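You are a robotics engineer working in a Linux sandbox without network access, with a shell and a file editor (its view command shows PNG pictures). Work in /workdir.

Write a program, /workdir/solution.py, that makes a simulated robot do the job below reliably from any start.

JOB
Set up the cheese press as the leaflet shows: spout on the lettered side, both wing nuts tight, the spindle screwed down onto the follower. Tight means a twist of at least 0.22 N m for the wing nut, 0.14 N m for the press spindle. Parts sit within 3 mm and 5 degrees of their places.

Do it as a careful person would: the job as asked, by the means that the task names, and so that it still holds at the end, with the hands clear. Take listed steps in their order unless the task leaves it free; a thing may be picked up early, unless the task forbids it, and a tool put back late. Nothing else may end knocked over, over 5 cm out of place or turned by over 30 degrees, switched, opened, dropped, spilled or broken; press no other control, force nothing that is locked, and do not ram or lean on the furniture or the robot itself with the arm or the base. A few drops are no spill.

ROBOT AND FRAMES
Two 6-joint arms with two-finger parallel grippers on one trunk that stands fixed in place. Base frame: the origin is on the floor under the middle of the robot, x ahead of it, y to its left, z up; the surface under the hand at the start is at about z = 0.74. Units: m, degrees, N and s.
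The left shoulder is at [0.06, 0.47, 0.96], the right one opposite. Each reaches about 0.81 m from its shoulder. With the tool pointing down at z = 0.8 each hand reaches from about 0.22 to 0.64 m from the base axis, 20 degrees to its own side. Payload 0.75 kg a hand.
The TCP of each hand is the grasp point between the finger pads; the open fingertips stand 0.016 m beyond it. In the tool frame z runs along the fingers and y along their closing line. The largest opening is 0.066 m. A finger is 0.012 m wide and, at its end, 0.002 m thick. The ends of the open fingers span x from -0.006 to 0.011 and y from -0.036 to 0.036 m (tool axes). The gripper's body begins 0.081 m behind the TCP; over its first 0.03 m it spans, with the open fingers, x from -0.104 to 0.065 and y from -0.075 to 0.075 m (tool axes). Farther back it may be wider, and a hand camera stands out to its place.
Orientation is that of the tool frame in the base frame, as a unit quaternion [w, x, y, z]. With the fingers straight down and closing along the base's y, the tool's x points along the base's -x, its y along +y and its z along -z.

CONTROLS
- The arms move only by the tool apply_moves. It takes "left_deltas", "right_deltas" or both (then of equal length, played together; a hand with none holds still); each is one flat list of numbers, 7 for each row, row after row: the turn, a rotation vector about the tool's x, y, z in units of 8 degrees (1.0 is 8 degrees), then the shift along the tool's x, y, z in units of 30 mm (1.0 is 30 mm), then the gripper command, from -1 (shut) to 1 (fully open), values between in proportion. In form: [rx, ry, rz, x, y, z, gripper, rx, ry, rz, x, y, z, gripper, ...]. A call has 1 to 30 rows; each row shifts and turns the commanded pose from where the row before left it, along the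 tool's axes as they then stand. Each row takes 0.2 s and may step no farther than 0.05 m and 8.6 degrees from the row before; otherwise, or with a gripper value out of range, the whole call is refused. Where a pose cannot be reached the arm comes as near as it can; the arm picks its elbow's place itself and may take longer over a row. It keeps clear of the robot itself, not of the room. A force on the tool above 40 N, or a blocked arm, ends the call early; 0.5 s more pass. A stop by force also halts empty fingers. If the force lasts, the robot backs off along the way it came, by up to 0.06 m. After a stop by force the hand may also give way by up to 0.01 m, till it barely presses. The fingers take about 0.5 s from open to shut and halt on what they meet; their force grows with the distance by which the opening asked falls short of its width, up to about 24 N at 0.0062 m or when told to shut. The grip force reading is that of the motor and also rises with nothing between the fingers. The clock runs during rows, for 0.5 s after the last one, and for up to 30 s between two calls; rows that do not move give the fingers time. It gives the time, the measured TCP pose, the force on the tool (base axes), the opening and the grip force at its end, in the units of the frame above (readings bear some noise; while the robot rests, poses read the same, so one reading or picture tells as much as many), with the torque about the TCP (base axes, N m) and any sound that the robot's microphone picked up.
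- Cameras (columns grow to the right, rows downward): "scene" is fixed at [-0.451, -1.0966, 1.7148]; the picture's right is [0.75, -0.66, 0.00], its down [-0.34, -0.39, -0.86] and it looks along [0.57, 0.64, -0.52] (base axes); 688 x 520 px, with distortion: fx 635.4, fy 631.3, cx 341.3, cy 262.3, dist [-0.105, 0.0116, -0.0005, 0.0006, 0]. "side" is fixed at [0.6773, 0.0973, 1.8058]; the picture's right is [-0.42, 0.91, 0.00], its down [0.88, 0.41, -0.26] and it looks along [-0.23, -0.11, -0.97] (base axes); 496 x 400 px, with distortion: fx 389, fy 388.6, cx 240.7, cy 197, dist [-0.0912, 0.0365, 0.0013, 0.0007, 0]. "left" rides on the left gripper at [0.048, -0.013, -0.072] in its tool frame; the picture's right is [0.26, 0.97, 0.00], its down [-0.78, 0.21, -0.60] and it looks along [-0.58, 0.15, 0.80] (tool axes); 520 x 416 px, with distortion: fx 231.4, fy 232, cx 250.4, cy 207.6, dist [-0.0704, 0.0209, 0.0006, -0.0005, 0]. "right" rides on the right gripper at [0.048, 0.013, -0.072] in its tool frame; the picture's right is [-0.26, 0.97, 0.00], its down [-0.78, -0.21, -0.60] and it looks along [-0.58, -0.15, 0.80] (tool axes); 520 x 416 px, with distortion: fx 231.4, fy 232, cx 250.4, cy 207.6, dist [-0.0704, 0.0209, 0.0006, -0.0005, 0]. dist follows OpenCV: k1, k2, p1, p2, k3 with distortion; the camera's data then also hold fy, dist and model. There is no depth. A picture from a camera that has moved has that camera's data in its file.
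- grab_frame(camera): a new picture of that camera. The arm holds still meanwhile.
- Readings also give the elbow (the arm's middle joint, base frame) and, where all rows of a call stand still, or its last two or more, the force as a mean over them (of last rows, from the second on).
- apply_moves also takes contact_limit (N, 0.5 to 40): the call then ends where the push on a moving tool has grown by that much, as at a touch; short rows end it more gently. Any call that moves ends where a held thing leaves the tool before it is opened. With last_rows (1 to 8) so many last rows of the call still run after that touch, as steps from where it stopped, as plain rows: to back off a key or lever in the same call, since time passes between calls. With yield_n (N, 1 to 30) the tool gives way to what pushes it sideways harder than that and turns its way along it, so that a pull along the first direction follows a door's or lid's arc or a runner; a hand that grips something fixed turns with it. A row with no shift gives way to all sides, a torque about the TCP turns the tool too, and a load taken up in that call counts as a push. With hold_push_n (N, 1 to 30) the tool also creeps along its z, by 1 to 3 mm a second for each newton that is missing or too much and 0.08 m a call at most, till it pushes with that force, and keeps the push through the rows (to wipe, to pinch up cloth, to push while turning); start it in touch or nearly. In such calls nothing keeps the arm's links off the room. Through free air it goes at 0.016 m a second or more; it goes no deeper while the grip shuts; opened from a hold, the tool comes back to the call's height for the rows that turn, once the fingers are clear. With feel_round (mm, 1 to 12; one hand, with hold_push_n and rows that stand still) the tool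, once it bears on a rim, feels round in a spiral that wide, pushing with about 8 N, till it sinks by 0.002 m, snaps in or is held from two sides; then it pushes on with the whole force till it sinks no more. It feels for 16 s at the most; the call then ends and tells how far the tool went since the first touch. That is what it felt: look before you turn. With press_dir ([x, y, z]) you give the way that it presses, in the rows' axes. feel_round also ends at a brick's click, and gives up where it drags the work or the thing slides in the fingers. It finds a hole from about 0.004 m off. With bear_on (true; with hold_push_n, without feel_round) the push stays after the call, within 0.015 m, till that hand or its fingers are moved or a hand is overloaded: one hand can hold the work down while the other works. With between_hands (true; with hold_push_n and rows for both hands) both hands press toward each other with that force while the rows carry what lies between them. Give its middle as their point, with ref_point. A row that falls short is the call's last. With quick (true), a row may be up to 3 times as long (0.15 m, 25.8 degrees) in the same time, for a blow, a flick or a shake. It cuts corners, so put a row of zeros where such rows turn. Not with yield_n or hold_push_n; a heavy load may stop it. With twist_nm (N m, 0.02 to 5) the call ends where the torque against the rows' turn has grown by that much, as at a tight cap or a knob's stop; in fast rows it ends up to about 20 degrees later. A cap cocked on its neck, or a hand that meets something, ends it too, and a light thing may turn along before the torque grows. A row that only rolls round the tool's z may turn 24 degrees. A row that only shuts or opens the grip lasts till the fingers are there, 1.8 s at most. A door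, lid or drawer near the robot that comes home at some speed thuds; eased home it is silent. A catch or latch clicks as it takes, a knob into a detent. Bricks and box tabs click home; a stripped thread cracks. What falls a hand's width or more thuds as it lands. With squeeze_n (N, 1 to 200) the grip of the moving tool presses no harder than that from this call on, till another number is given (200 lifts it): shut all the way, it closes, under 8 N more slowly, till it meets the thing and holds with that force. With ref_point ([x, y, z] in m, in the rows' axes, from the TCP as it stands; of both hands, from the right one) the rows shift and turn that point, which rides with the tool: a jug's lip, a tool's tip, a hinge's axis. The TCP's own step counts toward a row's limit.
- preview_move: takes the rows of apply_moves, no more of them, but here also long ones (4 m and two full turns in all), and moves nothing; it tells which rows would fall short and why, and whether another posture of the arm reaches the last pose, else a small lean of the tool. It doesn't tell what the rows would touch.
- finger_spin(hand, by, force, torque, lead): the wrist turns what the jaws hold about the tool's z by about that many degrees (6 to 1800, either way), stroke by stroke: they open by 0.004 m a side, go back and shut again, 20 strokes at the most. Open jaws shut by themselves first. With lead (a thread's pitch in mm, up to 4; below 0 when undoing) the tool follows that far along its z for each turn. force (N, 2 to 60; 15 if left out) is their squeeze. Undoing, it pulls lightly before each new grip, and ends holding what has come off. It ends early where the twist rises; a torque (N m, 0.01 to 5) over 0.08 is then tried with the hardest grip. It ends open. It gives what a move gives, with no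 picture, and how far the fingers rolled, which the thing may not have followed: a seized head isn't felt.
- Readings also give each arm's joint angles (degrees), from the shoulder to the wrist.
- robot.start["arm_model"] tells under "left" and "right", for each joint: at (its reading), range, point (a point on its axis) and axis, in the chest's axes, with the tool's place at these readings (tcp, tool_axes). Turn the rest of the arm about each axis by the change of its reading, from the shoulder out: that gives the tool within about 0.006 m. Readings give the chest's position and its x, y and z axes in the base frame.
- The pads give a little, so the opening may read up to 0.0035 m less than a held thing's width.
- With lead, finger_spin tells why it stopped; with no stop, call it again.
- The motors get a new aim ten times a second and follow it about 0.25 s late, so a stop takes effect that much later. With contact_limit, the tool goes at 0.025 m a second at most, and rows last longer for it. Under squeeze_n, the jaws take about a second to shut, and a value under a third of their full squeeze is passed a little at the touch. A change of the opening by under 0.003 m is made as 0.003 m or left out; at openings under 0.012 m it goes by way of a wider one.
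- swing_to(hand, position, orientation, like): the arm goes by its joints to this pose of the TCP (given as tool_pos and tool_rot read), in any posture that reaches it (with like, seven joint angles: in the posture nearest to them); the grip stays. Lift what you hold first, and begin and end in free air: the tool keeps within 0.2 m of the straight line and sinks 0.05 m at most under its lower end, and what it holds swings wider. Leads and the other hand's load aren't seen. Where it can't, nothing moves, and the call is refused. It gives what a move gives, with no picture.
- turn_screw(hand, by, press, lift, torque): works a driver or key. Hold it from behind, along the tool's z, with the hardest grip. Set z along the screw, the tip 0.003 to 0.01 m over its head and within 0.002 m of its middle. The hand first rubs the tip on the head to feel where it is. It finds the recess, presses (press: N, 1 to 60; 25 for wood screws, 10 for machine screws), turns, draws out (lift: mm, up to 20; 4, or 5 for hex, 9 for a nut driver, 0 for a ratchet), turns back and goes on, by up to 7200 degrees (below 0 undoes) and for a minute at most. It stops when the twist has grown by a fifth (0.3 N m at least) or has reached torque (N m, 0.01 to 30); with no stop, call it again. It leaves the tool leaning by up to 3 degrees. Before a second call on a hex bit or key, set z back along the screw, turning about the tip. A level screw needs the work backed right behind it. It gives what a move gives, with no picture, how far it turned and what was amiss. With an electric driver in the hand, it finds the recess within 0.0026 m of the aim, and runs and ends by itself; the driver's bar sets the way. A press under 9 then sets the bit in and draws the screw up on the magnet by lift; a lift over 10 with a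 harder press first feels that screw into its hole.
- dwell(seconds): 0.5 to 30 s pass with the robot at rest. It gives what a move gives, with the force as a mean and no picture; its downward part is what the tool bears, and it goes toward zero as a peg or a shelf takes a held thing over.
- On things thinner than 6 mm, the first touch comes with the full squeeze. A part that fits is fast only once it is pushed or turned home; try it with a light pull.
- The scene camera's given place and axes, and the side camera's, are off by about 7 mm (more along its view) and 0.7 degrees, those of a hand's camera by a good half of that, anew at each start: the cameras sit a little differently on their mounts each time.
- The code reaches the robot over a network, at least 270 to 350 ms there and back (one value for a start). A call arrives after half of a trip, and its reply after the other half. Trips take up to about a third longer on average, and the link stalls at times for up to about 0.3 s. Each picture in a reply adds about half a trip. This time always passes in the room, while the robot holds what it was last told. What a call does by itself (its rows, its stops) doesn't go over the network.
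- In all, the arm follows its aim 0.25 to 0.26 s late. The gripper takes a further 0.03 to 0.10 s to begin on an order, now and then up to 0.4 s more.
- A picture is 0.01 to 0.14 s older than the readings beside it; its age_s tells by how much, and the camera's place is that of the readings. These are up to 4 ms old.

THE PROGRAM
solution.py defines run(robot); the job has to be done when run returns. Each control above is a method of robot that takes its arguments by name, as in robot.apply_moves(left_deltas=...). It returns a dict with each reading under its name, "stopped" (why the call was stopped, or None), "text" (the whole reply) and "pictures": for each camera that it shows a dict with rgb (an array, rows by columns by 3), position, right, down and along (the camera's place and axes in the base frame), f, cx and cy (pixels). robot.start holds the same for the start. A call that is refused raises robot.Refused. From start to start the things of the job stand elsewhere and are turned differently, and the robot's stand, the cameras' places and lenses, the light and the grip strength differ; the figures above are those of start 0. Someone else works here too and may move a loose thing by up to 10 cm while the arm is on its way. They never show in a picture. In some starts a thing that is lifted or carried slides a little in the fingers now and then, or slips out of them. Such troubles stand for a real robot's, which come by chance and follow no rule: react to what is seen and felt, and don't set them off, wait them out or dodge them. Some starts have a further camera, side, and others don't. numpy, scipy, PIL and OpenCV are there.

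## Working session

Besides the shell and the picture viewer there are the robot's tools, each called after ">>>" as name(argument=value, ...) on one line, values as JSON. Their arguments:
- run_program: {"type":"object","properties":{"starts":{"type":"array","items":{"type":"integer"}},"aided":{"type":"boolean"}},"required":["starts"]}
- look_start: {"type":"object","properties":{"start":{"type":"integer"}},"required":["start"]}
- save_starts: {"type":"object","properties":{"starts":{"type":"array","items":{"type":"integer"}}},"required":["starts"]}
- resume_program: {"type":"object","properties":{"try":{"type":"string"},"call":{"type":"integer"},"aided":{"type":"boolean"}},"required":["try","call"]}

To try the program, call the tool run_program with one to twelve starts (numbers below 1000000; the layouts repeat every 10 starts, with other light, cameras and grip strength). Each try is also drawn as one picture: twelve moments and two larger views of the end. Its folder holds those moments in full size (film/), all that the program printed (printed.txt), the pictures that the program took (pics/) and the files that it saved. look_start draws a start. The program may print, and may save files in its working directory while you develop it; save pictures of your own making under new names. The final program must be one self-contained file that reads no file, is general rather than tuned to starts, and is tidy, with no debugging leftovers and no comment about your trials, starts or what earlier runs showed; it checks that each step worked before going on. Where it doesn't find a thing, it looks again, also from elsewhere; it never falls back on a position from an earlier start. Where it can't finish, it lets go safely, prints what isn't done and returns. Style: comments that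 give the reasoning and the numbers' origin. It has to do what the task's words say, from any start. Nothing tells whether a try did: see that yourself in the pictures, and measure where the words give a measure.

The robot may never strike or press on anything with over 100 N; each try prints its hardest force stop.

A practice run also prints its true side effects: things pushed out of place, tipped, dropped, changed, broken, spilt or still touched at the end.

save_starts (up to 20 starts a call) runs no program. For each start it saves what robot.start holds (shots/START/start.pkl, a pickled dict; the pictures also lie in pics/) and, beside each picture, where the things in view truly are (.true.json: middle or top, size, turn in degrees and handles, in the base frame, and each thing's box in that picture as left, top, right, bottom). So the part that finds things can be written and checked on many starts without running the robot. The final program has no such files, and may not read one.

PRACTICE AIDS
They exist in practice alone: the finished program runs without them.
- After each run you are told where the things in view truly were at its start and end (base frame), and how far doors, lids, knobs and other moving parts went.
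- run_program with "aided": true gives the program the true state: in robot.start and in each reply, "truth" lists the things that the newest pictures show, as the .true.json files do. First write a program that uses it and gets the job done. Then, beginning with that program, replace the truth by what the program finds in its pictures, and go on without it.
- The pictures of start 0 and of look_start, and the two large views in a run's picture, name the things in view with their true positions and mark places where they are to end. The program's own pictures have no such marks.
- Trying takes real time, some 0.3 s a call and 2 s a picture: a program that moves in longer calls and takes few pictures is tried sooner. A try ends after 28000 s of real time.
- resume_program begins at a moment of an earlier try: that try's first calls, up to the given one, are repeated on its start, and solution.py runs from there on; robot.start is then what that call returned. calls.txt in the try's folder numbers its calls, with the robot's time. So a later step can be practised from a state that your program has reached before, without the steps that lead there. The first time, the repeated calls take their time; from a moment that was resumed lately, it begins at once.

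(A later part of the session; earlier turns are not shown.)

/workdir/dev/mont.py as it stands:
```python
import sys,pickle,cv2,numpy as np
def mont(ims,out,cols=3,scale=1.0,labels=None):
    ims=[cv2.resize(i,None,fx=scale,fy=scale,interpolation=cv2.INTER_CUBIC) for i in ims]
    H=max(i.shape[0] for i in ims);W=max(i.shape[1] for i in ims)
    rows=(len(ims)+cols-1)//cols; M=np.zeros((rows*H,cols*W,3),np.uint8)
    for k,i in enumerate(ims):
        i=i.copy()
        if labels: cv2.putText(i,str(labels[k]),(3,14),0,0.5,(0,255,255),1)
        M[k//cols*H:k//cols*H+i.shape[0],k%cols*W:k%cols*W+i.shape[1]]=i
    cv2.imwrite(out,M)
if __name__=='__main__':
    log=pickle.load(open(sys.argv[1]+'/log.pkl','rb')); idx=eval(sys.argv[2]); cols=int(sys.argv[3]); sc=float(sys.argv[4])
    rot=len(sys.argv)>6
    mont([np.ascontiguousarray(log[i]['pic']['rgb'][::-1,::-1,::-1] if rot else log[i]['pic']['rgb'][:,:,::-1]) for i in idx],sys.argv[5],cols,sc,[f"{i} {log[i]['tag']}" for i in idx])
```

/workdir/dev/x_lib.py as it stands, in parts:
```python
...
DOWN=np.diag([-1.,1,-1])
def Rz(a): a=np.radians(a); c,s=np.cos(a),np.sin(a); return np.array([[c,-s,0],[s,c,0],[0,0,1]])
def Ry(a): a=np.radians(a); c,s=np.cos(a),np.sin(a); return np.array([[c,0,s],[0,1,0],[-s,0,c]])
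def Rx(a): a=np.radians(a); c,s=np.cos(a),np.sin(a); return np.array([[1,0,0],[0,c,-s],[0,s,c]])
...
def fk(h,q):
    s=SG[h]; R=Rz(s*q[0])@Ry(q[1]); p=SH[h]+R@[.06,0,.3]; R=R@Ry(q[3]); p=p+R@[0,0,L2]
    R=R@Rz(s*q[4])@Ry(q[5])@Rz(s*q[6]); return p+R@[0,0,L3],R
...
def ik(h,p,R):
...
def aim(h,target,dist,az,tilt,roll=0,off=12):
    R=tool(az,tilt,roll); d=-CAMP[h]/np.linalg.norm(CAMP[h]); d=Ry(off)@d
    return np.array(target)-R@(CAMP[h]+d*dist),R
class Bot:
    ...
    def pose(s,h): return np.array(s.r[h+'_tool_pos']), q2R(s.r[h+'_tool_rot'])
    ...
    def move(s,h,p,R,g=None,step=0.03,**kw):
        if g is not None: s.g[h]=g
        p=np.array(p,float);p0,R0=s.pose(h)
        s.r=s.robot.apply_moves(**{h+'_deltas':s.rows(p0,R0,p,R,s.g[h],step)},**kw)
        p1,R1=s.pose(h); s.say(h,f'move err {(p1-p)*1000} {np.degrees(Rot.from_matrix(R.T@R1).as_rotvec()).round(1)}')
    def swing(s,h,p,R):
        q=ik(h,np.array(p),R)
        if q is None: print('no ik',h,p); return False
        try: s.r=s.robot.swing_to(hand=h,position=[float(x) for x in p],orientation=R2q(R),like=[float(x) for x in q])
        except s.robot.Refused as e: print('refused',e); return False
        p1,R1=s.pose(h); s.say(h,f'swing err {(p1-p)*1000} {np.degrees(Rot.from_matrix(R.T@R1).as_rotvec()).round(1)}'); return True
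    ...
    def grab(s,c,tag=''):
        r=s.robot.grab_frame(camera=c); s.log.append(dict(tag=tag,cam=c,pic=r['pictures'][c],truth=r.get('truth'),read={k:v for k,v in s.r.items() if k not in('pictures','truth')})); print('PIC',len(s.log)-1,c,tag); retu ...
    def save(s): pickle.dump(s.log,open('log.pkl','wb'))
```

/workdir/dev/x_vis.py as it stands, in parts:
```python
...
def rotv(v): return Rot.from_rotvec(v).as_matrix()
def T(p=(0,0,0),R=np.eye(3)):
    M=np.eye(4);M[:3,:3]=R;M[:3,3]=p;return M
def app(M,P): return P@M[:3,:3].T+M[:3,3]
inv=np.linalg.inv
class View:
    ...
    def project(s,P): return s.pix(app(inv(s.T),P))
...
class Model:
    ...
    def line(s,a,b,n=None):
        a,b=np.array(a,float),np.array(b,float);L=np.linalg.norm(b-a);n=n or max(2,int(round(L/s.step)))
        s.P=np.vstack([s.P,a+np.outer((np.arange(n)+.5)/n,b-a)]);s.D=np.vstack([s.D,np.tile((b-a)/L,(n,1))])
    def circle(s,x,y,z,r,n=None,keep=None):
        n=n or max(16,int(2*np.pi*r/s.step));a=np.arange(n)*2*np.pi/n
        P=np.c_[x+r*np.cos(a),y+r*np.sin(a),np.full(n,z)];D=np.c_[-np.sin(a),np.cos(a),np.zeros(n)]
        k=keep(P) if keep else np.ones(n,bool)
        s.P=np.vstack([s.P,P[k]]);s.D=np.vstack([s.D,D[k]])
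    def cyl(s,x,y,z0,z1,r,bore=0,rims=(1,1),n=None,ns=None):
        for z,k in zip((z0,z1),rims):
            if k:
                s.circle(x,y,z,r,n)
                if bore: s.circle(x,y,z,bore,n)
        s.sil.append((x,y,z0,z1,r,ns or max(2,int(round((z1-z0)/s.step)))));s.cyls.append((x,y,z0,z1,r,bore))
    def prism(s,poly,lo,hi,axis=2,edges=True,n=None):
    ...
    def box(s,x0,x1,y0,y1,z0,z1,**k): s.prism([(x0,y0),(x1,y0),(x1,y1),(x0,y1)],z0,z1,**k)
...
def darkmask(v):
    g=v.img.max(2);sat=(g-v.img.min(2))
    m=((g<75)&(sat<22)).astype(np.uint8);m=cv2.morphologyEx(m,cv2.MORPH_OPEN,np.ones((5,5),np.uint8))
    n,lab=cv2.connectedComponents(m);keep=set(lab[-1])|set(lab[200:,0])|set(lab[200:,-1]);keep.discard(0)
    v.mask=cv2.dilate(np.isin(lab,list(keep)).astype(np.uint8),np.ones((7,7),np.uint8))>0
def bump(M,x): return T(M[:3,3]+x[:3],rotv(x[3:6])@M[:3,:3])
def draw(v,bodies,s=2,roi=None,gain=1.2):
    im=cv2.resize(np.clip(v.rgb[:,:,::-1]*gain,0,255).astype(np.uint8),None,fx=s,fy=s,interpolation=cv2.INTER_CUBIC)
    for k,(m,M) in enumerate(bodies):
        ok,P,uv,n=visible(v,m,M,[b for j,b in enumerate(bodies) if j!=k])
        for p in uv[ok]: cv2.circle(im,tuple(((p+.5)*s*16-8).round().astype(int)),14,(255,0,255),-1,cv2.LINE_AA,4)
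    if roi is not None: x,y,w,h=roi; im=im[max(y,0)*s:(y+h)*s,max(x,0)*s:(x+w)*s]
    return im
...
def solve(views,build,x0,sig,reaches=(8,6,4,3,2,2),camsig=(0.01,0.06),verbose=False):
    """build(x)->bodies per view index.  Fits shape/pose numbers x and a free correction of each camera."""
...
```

View /workdir/v/a.png

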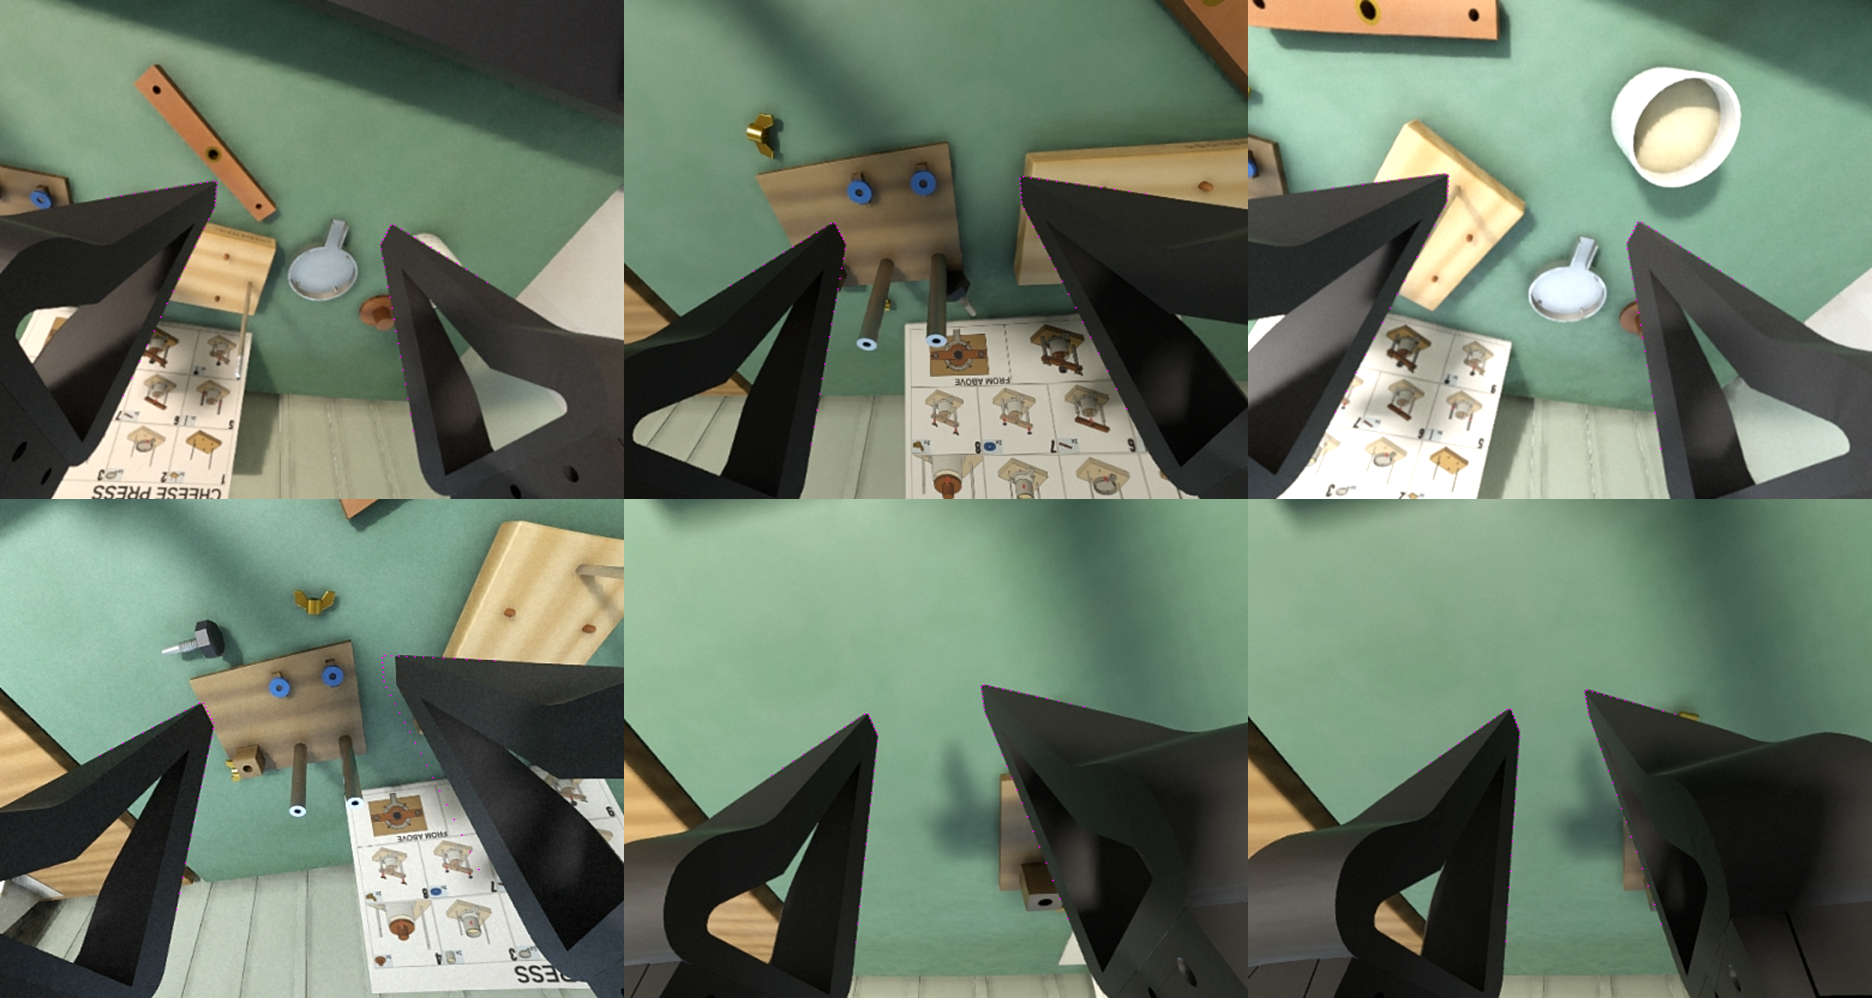

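```bash
cd /workdir/dev
cat > x4.py <<'EOF'
V=[('right',[0.316,-0.319,0.76],0.13,0,0,0),('right',[0.316,-0.319,0.76],0.13,0,0,90),('right',[0.316,-0.319,0.76],0.14,0,0,-90),('right',[0.316,-0.319,0.76],0.13,0,0,-140),('right',[0.316,-0.319,0.76],0.13,60,-10,-60),
('right',[0.356,-0.416,0.75],0.12,0,0,0),('right',[0.356,-0.416,0.75],0.12,0,0,90),('right',[0.356,-0.416,0.75],0.12,0,0,-90),('right',[0.356,-0.416,0.75],0.12,0,0,160),
('right',[0.41,-0.24,0.76],0.16,0,0,90),('right',[0.47,-0.3,0.76],0.26,0,0,0),('right',[0.47,-0.3,0.76],0.26,0,0,-90),('right',[0.52,-0.25,0.87],0.14,0,0,-60),
('right',[0.2,-0.2,0.8],0.25,40,0,-150),('right',[0.2,-0.05,0.8],0.25,60,0,-100),
('left',[0.458,0.433,0.8],0.19,0,0,0),('left',[0.458,0.433,0.8],0.19,0,0,90),('left',[0.458,0.433,0.8],0.19,0,0,-90),
('left',[0.5,0.284,0.75],0.19,0,0,0),('left',[0.5,0.284,0.75],0.19,0,0,-90),('left',[0.5,0.284,0.75],0.22,0,0,130),
('left',[0.743,0.368,0.76],0.2,0,20,0),('left',[0.743,0.368,0.76],0.17,20,35,0),
('left',[0.379,0.051,0.76],0.2,0,0,0),('left',[0.379,0.1,0.76],0.15,-20,0,0),
]
def run(robot):
    b=Bot(robot); b.say=lambda *a:None
    b.swing('left',[0.35,0.35,1.05],DOWN)
    last='right'
    for h,t,d,az,ti,ro in V:
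        if h!=last: b.swing('right',[0.3,-0.4,1.05],DOWN); last=h
        p,R=aim(h,t,d,az,ti,ro)
        if ik(h,p,R) is None: print('skip',t); continue
        p0,R0=b.pose(h)
        def hi(p,R):
            for z in np.arange(1.0,p[2],-0.02):
                x=np.array([p[0],p[1],z])
                if ik(h,x,R) is not None: return x
            return p
        b.move(h,hi(p0,R0),R0); b.swing(h,hi(p,R),R); b.move(h,p,R); b.grab(h,str(t))
    b.save()
EOF
cat x_lib.py x4.py | sed "s/; print('PIC',len(s.log)-1,c,tag)//" > ../solution.py
```

```text
(no output)
```

>>> run_program(starts=[16], aided=true)

```text
start 16: the program ran to its end; ended at 164 s after 102 calls; force stops 0; side effects: none; picture: runs/006_start16/film.png
truly, at the start (base frame, m): cheese press base middle [0.547, 0.009, 0.843], turned -90.0 degrees; whey tray middle [0.5, 0.284, 0.75], turned -93.0 degrees; cheese mold middle [0.458, 0.433, 0.782], turned 146.0 degrees; wooden follower middle [0.743, 0.368, 0.762], turned -85.0 degrees; crossbar middle [0.379, 0.051, 0.75], turned -106.0 degrees; pillar tube middle [0.524, -0.21, 0.812], turned -94.0 degrees; press washer middle [0.412, -0.203, 0.762], turned -94.0 degrees; pillar tube middle [0.52, -0.279, 0.812], turned -94.0 degrees; press washer middle [0.408, -0.272, 0.762], turned -94.0 degrees; wing nut middle [0.356, -0.416, 0.749], turned 89.0 degrees; wing nut middle [0.621, -0.389, 0.749], turned 61.0 degrees; press spindle middle [0.316, -0.319, 0.754], turned 147.0 degrees; press parts board middle [0.464, -0.286, 0.762], turned -94.0 degrees
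truly, at the end (base frame, m): cheese press base middle [0.547, 0.009, 0.843], turned -90.0 degrees; whey tray middle [0.5, 0.284, 0.75], turned -93.0 degrees; cheese mold middle [0.458, 0.433, 0.782], turned 146.0 degrees; wooden follower middle [0.743, 0.368, 0.762], turned -85.0 degrees; crossbar middle [0.379, 0.051, 0.75], turned -106.0 degrees; pillar tube middle [0.524, -0.21, 0.812], turned -94.0 degrees; press washer middle [0.412, -0.203, 0.762], turned -94.0 degrees; pillar tube middle [0.52, -0.279, 0.812], turned -94.0 degrees; press washer middle [0.408, -0.272, 0.762], turned -94.0 degrees; wing nut middle [0.356, -0.416, 0.749], turned 89.0 degrees; wing nut middle [0.621, -0.389, 0.749], turned 61.0 degrees; press spindle middle [0.316, -0.319, 0.754], turned 147.0 degrees; press parts board middle [0.464, -0.286, 0.762], turned -94.0 degrees
```

```bash
cd /workdir/dev; cat > m5.py <<'EOF'
from x_vis import *
from mont import mont
CAL={'right':([0.87,0.24,0,0.2,-1.84,-1.45,1.62],[0.18,2.83,-2.82],[0.25,-0.45,-0.27]),'left':([0.47,0.25,0,-0.08,-0.97,-1.16,0.18],[-2.87,-3.21,-0.63],[0.25,-0.11,-0.08])}
L=pickle.load(open('../runs/006_start16/log.pkl','rb'))
def view(i):
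    l=L[i];h=l['cam'];v=View(l['pic']);q=np.array(l['read'][h+'_joint angles']);dq,t,r=CAL[h]
    v.T=T(*fk(h,q+dq))@inv(T(*fk(h,q)))@v.T@T(np.array(t)/1000,rotv(np.radians(r)));v.T0=v.T.copy();darkmask(v);return v
def octa(r): a=np.radians(22.5+45*np.arange(8)); return np.c_[np.cos(a),np.sin(a)]*r/np.cos(np.pi/8)
def spindle(r=.022,kh=.02,tr=.006,tl=.028,pr=.005,L=.074):
    m=Model();m.prism(octa(r),L-kh,L,n=5);m.cyl(0,0,L-kh-tl,L-kh,tr,n=16,ns=10,rims=(1,0));m.cyl(0,0,0.002,L-kh-tl,pr,n=16,ns=10,rims=(0,0));m.circle(0,0,0,pr-.001,12);return m
def nut(r=.0075,h=.013,bore=.0034,z0=.003,xb=.019,zb=.010,xo=.023,zo=.020,xi=.014,zi=.023,t=.0015):
    m=Model();m.cyl(0,0,0,h,r,bore,n=20,ns=6)
    for s in(-1,1): m.prism([(s*r,z0),(s*xb,zb),(s*xo,zo),(s*xi,zi),(s*r,h)],-t,t,axis=1,n=5)
    return m
def tube(r=.0097,b=.0045,h=.124): m=Model();m.cyl(0,0,0,h,r,b,n=24,ns=20);return m
def washer(r=.0128,b=.0043,h=.004): m=Model();m.cyl(0,0,0,h,r,b,n=24,ns=2);return m
def mold(r=.048,b=.045,h=.085,c=.055): m=Model();m.cyl(0,0,0,h,r,b,n=48,ns=14);m.cyl(0,0,0,c,b,n=48,ns=2,rims=(0,1));m.sil.pop();return m
def follower(r=.0435,h=.012,kr=.016,kh=.045): m=Model();m.cyl(0,0,0,h,r,n=48,ns=3);m.cyl(0,0,h,kh,kr,n=24,ns=8);return m
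def bar(w=.017,hx=.095,hr=.005,cr=.006,br=.009,l=.115,h=.02):
    m=Model();m.box(-l,l,-w,w,0,h,n=16)
    for x,r in((hx,hr),(-hx,hr),(0,cr),(0,br)): m.circle(x,0,h,r,20)
    return m
def tray(r=.0618,b=.0585,h=.02,w=.015,wi=.012,l=.105,sh=.02,nx=.036,nr=.0025):
    m=Model();k=lambda P:np.abs(np.arange(64)-48)>2
    for z,rr in((0,r),(h,r),(h,b)): m.circle(0,0,z,rr,64,k)
    m.cyls.append((0,0,0,h,r,b));m.cyls.append((0,0,0,.003,r,0))
    for s in(-1,1):
        m.box(min(s*w,s*wi),max(s*w,s*wi),-l,-.06,0,sh,n=8)
        for t in(-1,1): m.cyl(s*nx,t*nx,.003,.008,nr,n=10,ns=2,rims=(1,0))
    m.line((-wi,-l,0),(wi,-l,0),6)
    return m
def board(bx=.075,by=.055,bw=.018,hr=.007,t=.01,top=.045,sx=.005,sy=.016):
    m=Model();m.box(-.11,.11,-.09,.09,0,t,n=16);m.box(bx-bw,bx+bw,by-bw,by+bw,t,top,n=8);m.circle(bx,by,top,hr,20)
    for x in(-.08,-.01): m.box(x-sx,x+sx,-.057-sy,-.057+sy,t,.02,n=4)
    return m
import inspect
def go(fn,idx,M,free=(1,1,0,0,0,1),extra=[],sig=.002,reach=(8,8,6,6,4,3,2,2,2),co=12,roi=None):
    V=[view(i) for i in idx];names=list(inspect.signature(fn).parameters);x0=np.r_[np.zeros(6),fn.__defaults__];sg=np.r_[np.array(free)*[.003,.003,.003,.1,.1,.1]+1e-5,np.full(len(names),sig)]
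    build=lambda x:[(fn(*x[6:]),bump(M,x[:6]))]+extra
    x,s,st=solve(V,build,x0,sg,reaches=reach,camsig=(.0007,.004))
    print(fn.__name__,x[:6].round(4),' '.join(f'{n}={a*1000:.2f}' for n,a in zip(names,x[6:])),[a[1] for a in st])
    ims=[]
    for v in V[:4]:
        m,M2=build(x)[0];uv=v.project(app(M2,m.P));c=(uv.max(0)+uv.min(0))/2;w=int(np.ptp(uv,axis=0).max()*.55+5);w=min(w,200);sc=max(2,int(160/w+1))
        ims.append(cv2.resize(draw(v,build(x),sc,(int(c[0]-w),int(c[1]-w),2*w,2*w),1.0),(310,310),interpolation=cv2.INTER_AREA))
    return ims
if __name__=='__main__':
    ims=[]
    Ms=T([.316,-.319,.754],Rz(147)@Rx(-106))@T([0,0,-.037])
    for cand in [Rz(147)@Rx(74),Rz(147)@Rx(-74),Rz(147)@Ry(74),Rz(147)@Ry(-74)]:
        Ms=T([.316,-.319,.754],cand)@T([0,0,-.037]);v=view(0);ims.append(draw(v,[(spindle(),Ms)],2,(170,60,155,155)))
    for cand in [Rz(89)@Rx(90),Rz(89)@Rx(-90)]:
        Ms=T([.356,-.416,.749],cand)@T([0,0,-.0115]);v=view(5);ims.append(draw(v,[(nut(),Ms)],3,(200,100,103,103)))
    Mb=T([.464,-.286,.74],Rz(-94));tb=[(tube(),Mb@T([x,.055,.01])) for x in(-.08,-.01)];wb=[(washer(),Mb@T([x,-.057,.02])) for x in(-.08,-.01)]
    ims+=go(board,[9,10,11,12],Mb,extra=tb+wb)[:3]
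    ims+=go(tube,[12,10,11],tb[1][1],extra=[(board(),Mb),tb[0]])[:1]
    ims+=go(washer,[9,10,11],wb[1][1])[:2]
    ims+=go(mold,[15,16,17],T([.458,.433,.74]))
    ims+=go(tray,[18,19,20],T([.5,.284,.74],Rz(-93))@T([0,.0215,0]))
    ims+=go(follower,[21,22,18],T([.743,.368,.74]))
    ims+=go(bar,[23,24,14],T([.379,.051,.74],Rz(-106)))
    mont(ims,'../v/a.png',6)
EOF
time python3 m5.py
```

```text
board [ 0.0002  0.     -0.      0.      0.      0.0055] bx=70.92 by=50.52 bw=18.00 hr=6.93 t=8.07 top=42.28 sx=5.17 sy=13.83 [0.79, 0.92, 0.84, 0.85]
tube [ 0.0007  0.0003 -0.      0.      0.     -0.    ] r=9.94 b=4.28 h=123.66 [0.78, 0.73, 0.66]
washer [ 0.0011 -0.0009  0.     -0.     -0.     -0.    ] r=13.19 b=4.36 h=0.18 [1.0, 1.0, 1.0]
mold [ 0.0023  0.0002  0.     -0.      0.      0.0001] r=48.16 b=44.70 h=83.76 c=57.34 [0.95, 0.96, 0.97]
tray [ 0.0016 -0.0005 -0.     -0.      0.      0.0004] r=62.14 b=58.79 h=18.05 w=14.09 wi=11.73 l=105.03 sh=17.83 nx=36.28 nr=2.07 [0.86, 0.81, 0.83]
follower [ 0.0012 -0.0018 -0.      0.     -0.     -0.    ] r=43.29 h=8.13 kr=17.90 kh=41.35 [0.9, 0.92, 0.95]
bar [ 0.001  -0.0004 -0.      0.     -0.      0.002 ] w=16.84 hx=94.77 hr=4.50 cr=6.71 br=6.72 l=114.55 h=19.48 [0.98, 1.0, 0.95]
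real	0m4.003s
user	0m3.248s
sys	0m0.350s
```

View /workdir/v/a.png

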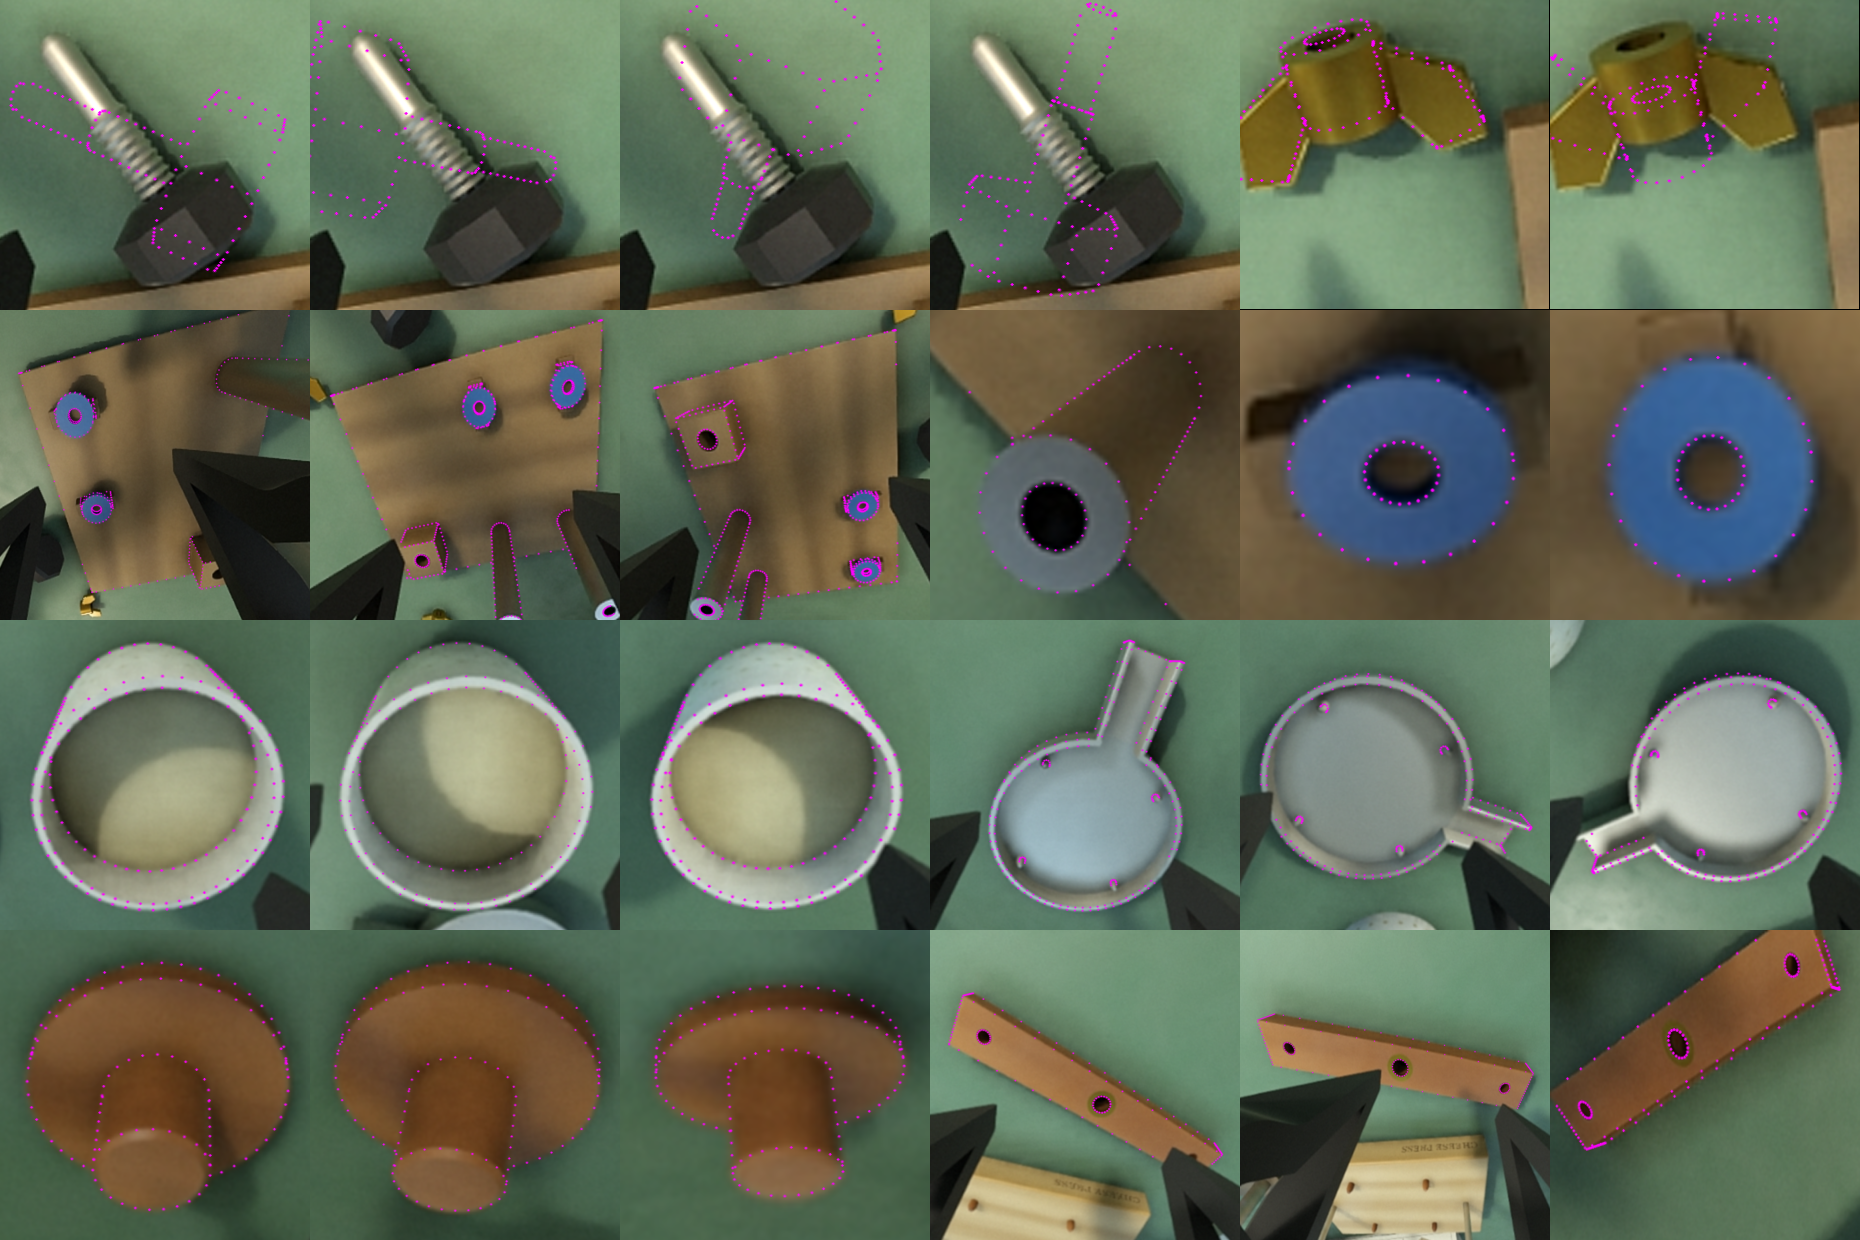

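```bash
cd /workdir/dev; cat > m6.py <<'EOF'
from m5 import *
import m5
def go2(fn,idx,M,free,fixed,extra=[],n=4):
    V=[view(i) for i in idx];names=list(inspect.signature(fn).parameters);x0=np.r_[np.zeros(6),fn.__defaults__];sg=np.r_[np.array(free)*[.003,.003,.003,.1,.1,.1]+1e-5,[1e-5 if k in fixed else .0015 for k in names]]
    build=lambda x:[(fn(*x[6:]),bump(M,x[:6]))]+extra
    x,s,st=solve(V,build,x0,sg,reaches=(8,8,6,6,4,4,3,2,2,2),camsig=(.0007,.004))
    print(fn.__name__,x[:6].round(4),' '.join(f'{n}={a*1000:.2f}' for n,a in zip(names,x[6:])),[a[1] for a in st]); print(build(x)[0][1].round(4)) if n>4 else 0
    ims=[]
    for v in V[:n]:
        m,M2=build(x)[0];uv=v.project(app(M2,m.P));c=(uv.max(0)+uv.min(0))/2;w=int(np.ptp(uv,axis=0).max()*.55+3);w=min(w,200);sc=max(2,int(200/w+1))
        ims.append(cv2.resize(draw(v,build(x),sc,(int(c[0]-w),int(c[1]-w),2*w,2*w),1.5),(370,370),interpolation=cv2.INTER_AREA))
    return ims
def spindle(r=.0205,kh=.02,ch=.004,tr=.0058,tl=.025,pr=.0048,L=.074,r2=.0175,cone=.004):
    m=Model();m.prism(octa(r),L-kh,L-ch,n=5);m.prism(octa(r2),L-ch,L,edges=False)
    o=octa(r2)
    for a,b in zip(o,np.roll(o,1,0)): m.line([*a,L],[*b,L],4)
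    m.cyl(0,0,L-kh-tl,L-kh,tr,n=16,ns=10,rims=(1,0));m.cyl(0,0,cone,L-kh-tl,pr,n=16,ns=10,rims=(0,0));m.circle(0,0,0,.0025,12);return m
def nut(r=.008,h=.015,bore=.004,z0=.004,xb=.019,zb=.011,xo=.023,zo=.021,xi=.015,zi=.023,t=.0015,zr=.015):
    m=Model();m.cyl(0,0,0,h,r,bore,n=20,ns=6)
    for s in(-1,1): m.prism([(s*r,z0),(s*xb,zb),(s*xo,zo),(s*xi,zi),(s*r,zr)],-t,t,axis=1,n=5)
    return m
v=view(0);tip=v.onz([[170+52/2,60+42/2]],.742)[0];print(tip)
d=np.array([.316,-.319,0])-tip;az=np.degrees(np.arctan2(d[1],d[0]));print(az)
ims=go2(spindle,[0,1,2,3,4],T([.317,-.319,.752],Rz(az)@Ry(74)@Rz(22.5))@T([0,0,-.037]),(1,1,1,1,1,1),['L'],n=5)
ims+=go2(nut,[5,6,7,8],T([.356,-.416,.747],Rz(89)@Rx(90))@T([0,0,-.0115]),(1,1,1,1,1,1),[],n=5)
F=(1,1,1,0,0,1)
Mb=T([.464,-.286,.738],Rz(-94));tb=[(tube(),Mb@T([x,.055,.01])) for x in(-.08,-.01)];wb=[(washer(),Mb@T([x,-.057,.02])) for x in(-.08,-.01)]
board.__defaults__=(.07,.05,.018,.007,.01,.045,.005,.015)
ims+=go2(board,[9,10,11,12],Mb,F,['t','top'],extra=tb+wb)[2:3]
ims+=go2(washer,[9,10,11],wb[1][1],F,['h'])[:1]
ims+=go2(mold,[15,16,17],T([.46,.433,.739]),F,['h'])[:1]
ims+=go2(tray,[18,19,20],T([.501,.284,.738],Rz(-93))@T([0,.0215,0]),F,[])[:2]
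follower.__defaults__=(.0435,.01,.018,.045)
ims+=go2(follower,[21,22,18],T([.743,.368,.737]),F,[])[:1]
bar.__defaults__=(.017,.095,.0045,.0065,.011,.115,.02)
go2(bar,[23,24,14],T([.379,.051,.739],Rz(-106)),F,[])
mont(ims,'../v/a.png',5)
mont([view(i).rgb[:,:,::-1] for i in (13,14)],'../v/b.png',2,1.2)
EOF
python3 m6.py
```

```text
[ 0.286  -0.3339  0.742 ]
26.3500894420669
spindle [ 0.      0.0005 -0.0002 -0.0656 -0.0265 -0.0595] r=20.68 kh=19.54 ch=3.10 tr=5.61 tl=25.17 pr=4.54 L=74.00 r2=18.33 cone=4.00 [0.56, 0.45, 0.51, 0.65, 0.48]
[[ 0.1075 -0.4654  0.8785  0.2851]
 [ 0.3918  0.832   0.3928 -0.3343]
 [-0.9137  0.302   0.2718  0.7416]
 [ 0.      0.      0.      1.    ]]
nut [ 0.0016  0.0006 -0.0006 -0.0318 -0.0017 -0.0241] r=8.14 h=14.56 bore=3.95 z0=3.68 xb=20.86 zb=10.09 xo=22.63 zo=20.91 xi=14.77 zi=22.80 t=1.39 zr=13.97 [0.84, 0.79, 0.83, 0.65]
[[ 0.0416 -0.0013  0.9991  0.3461]
 [ 0.9986  0.0319 -0.0416 -0.4152]
 [-0.0318  0.9995  0.0026  0.7464]
 [ 0.      0.      0.      1.    ]]
board [ 0.0002  0.     -0.0015  0.      0.      0.0059] bx=70.22 by=50.06 bw=17.99 hr=7.24 t=10.00 top=45.00 sx=5.43 sy=12.26 [0.85, 0.96, 0.89, 0.88]
washer [ 0.0012 -0.0007 -0.0002 -0.     -0.     -0.    ] r=13.06 b=4.36 h=4.00 [0.89, 1.0, 0.84]
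mold [ 0.0004  0.0002 -0.0004 -0.      0.      0.0001] r=48.19 b=44.76 h=85.00 c=58.39 [0.95, 0.97, 0.97]
tray [ 0.0007 -0.0005  0.0008 -0.      0.      0.0008] r=62.27 b=58.92 h=18.71 w=14.07 wi=11.70 l=105.29 sh=18.50 nx=36.58 nr=2.30 [0.85, 0.78, 0.84]
follower [ 0.0027 -0.0012  0.001   0.      0.     -0.    ] r=43.74 h=8.31 kr=18.10 kh=41.96 [0.89, 0.92, 0.95]
bar [ 0.0016 -0.     -0.0019  0.     -0.      0.0022] w=16.97 hx=95.56 hr=4.55 cr=6.76 br=6.81 l=115.53 h=20.24 [0.99, 1.0, 0.95]
```

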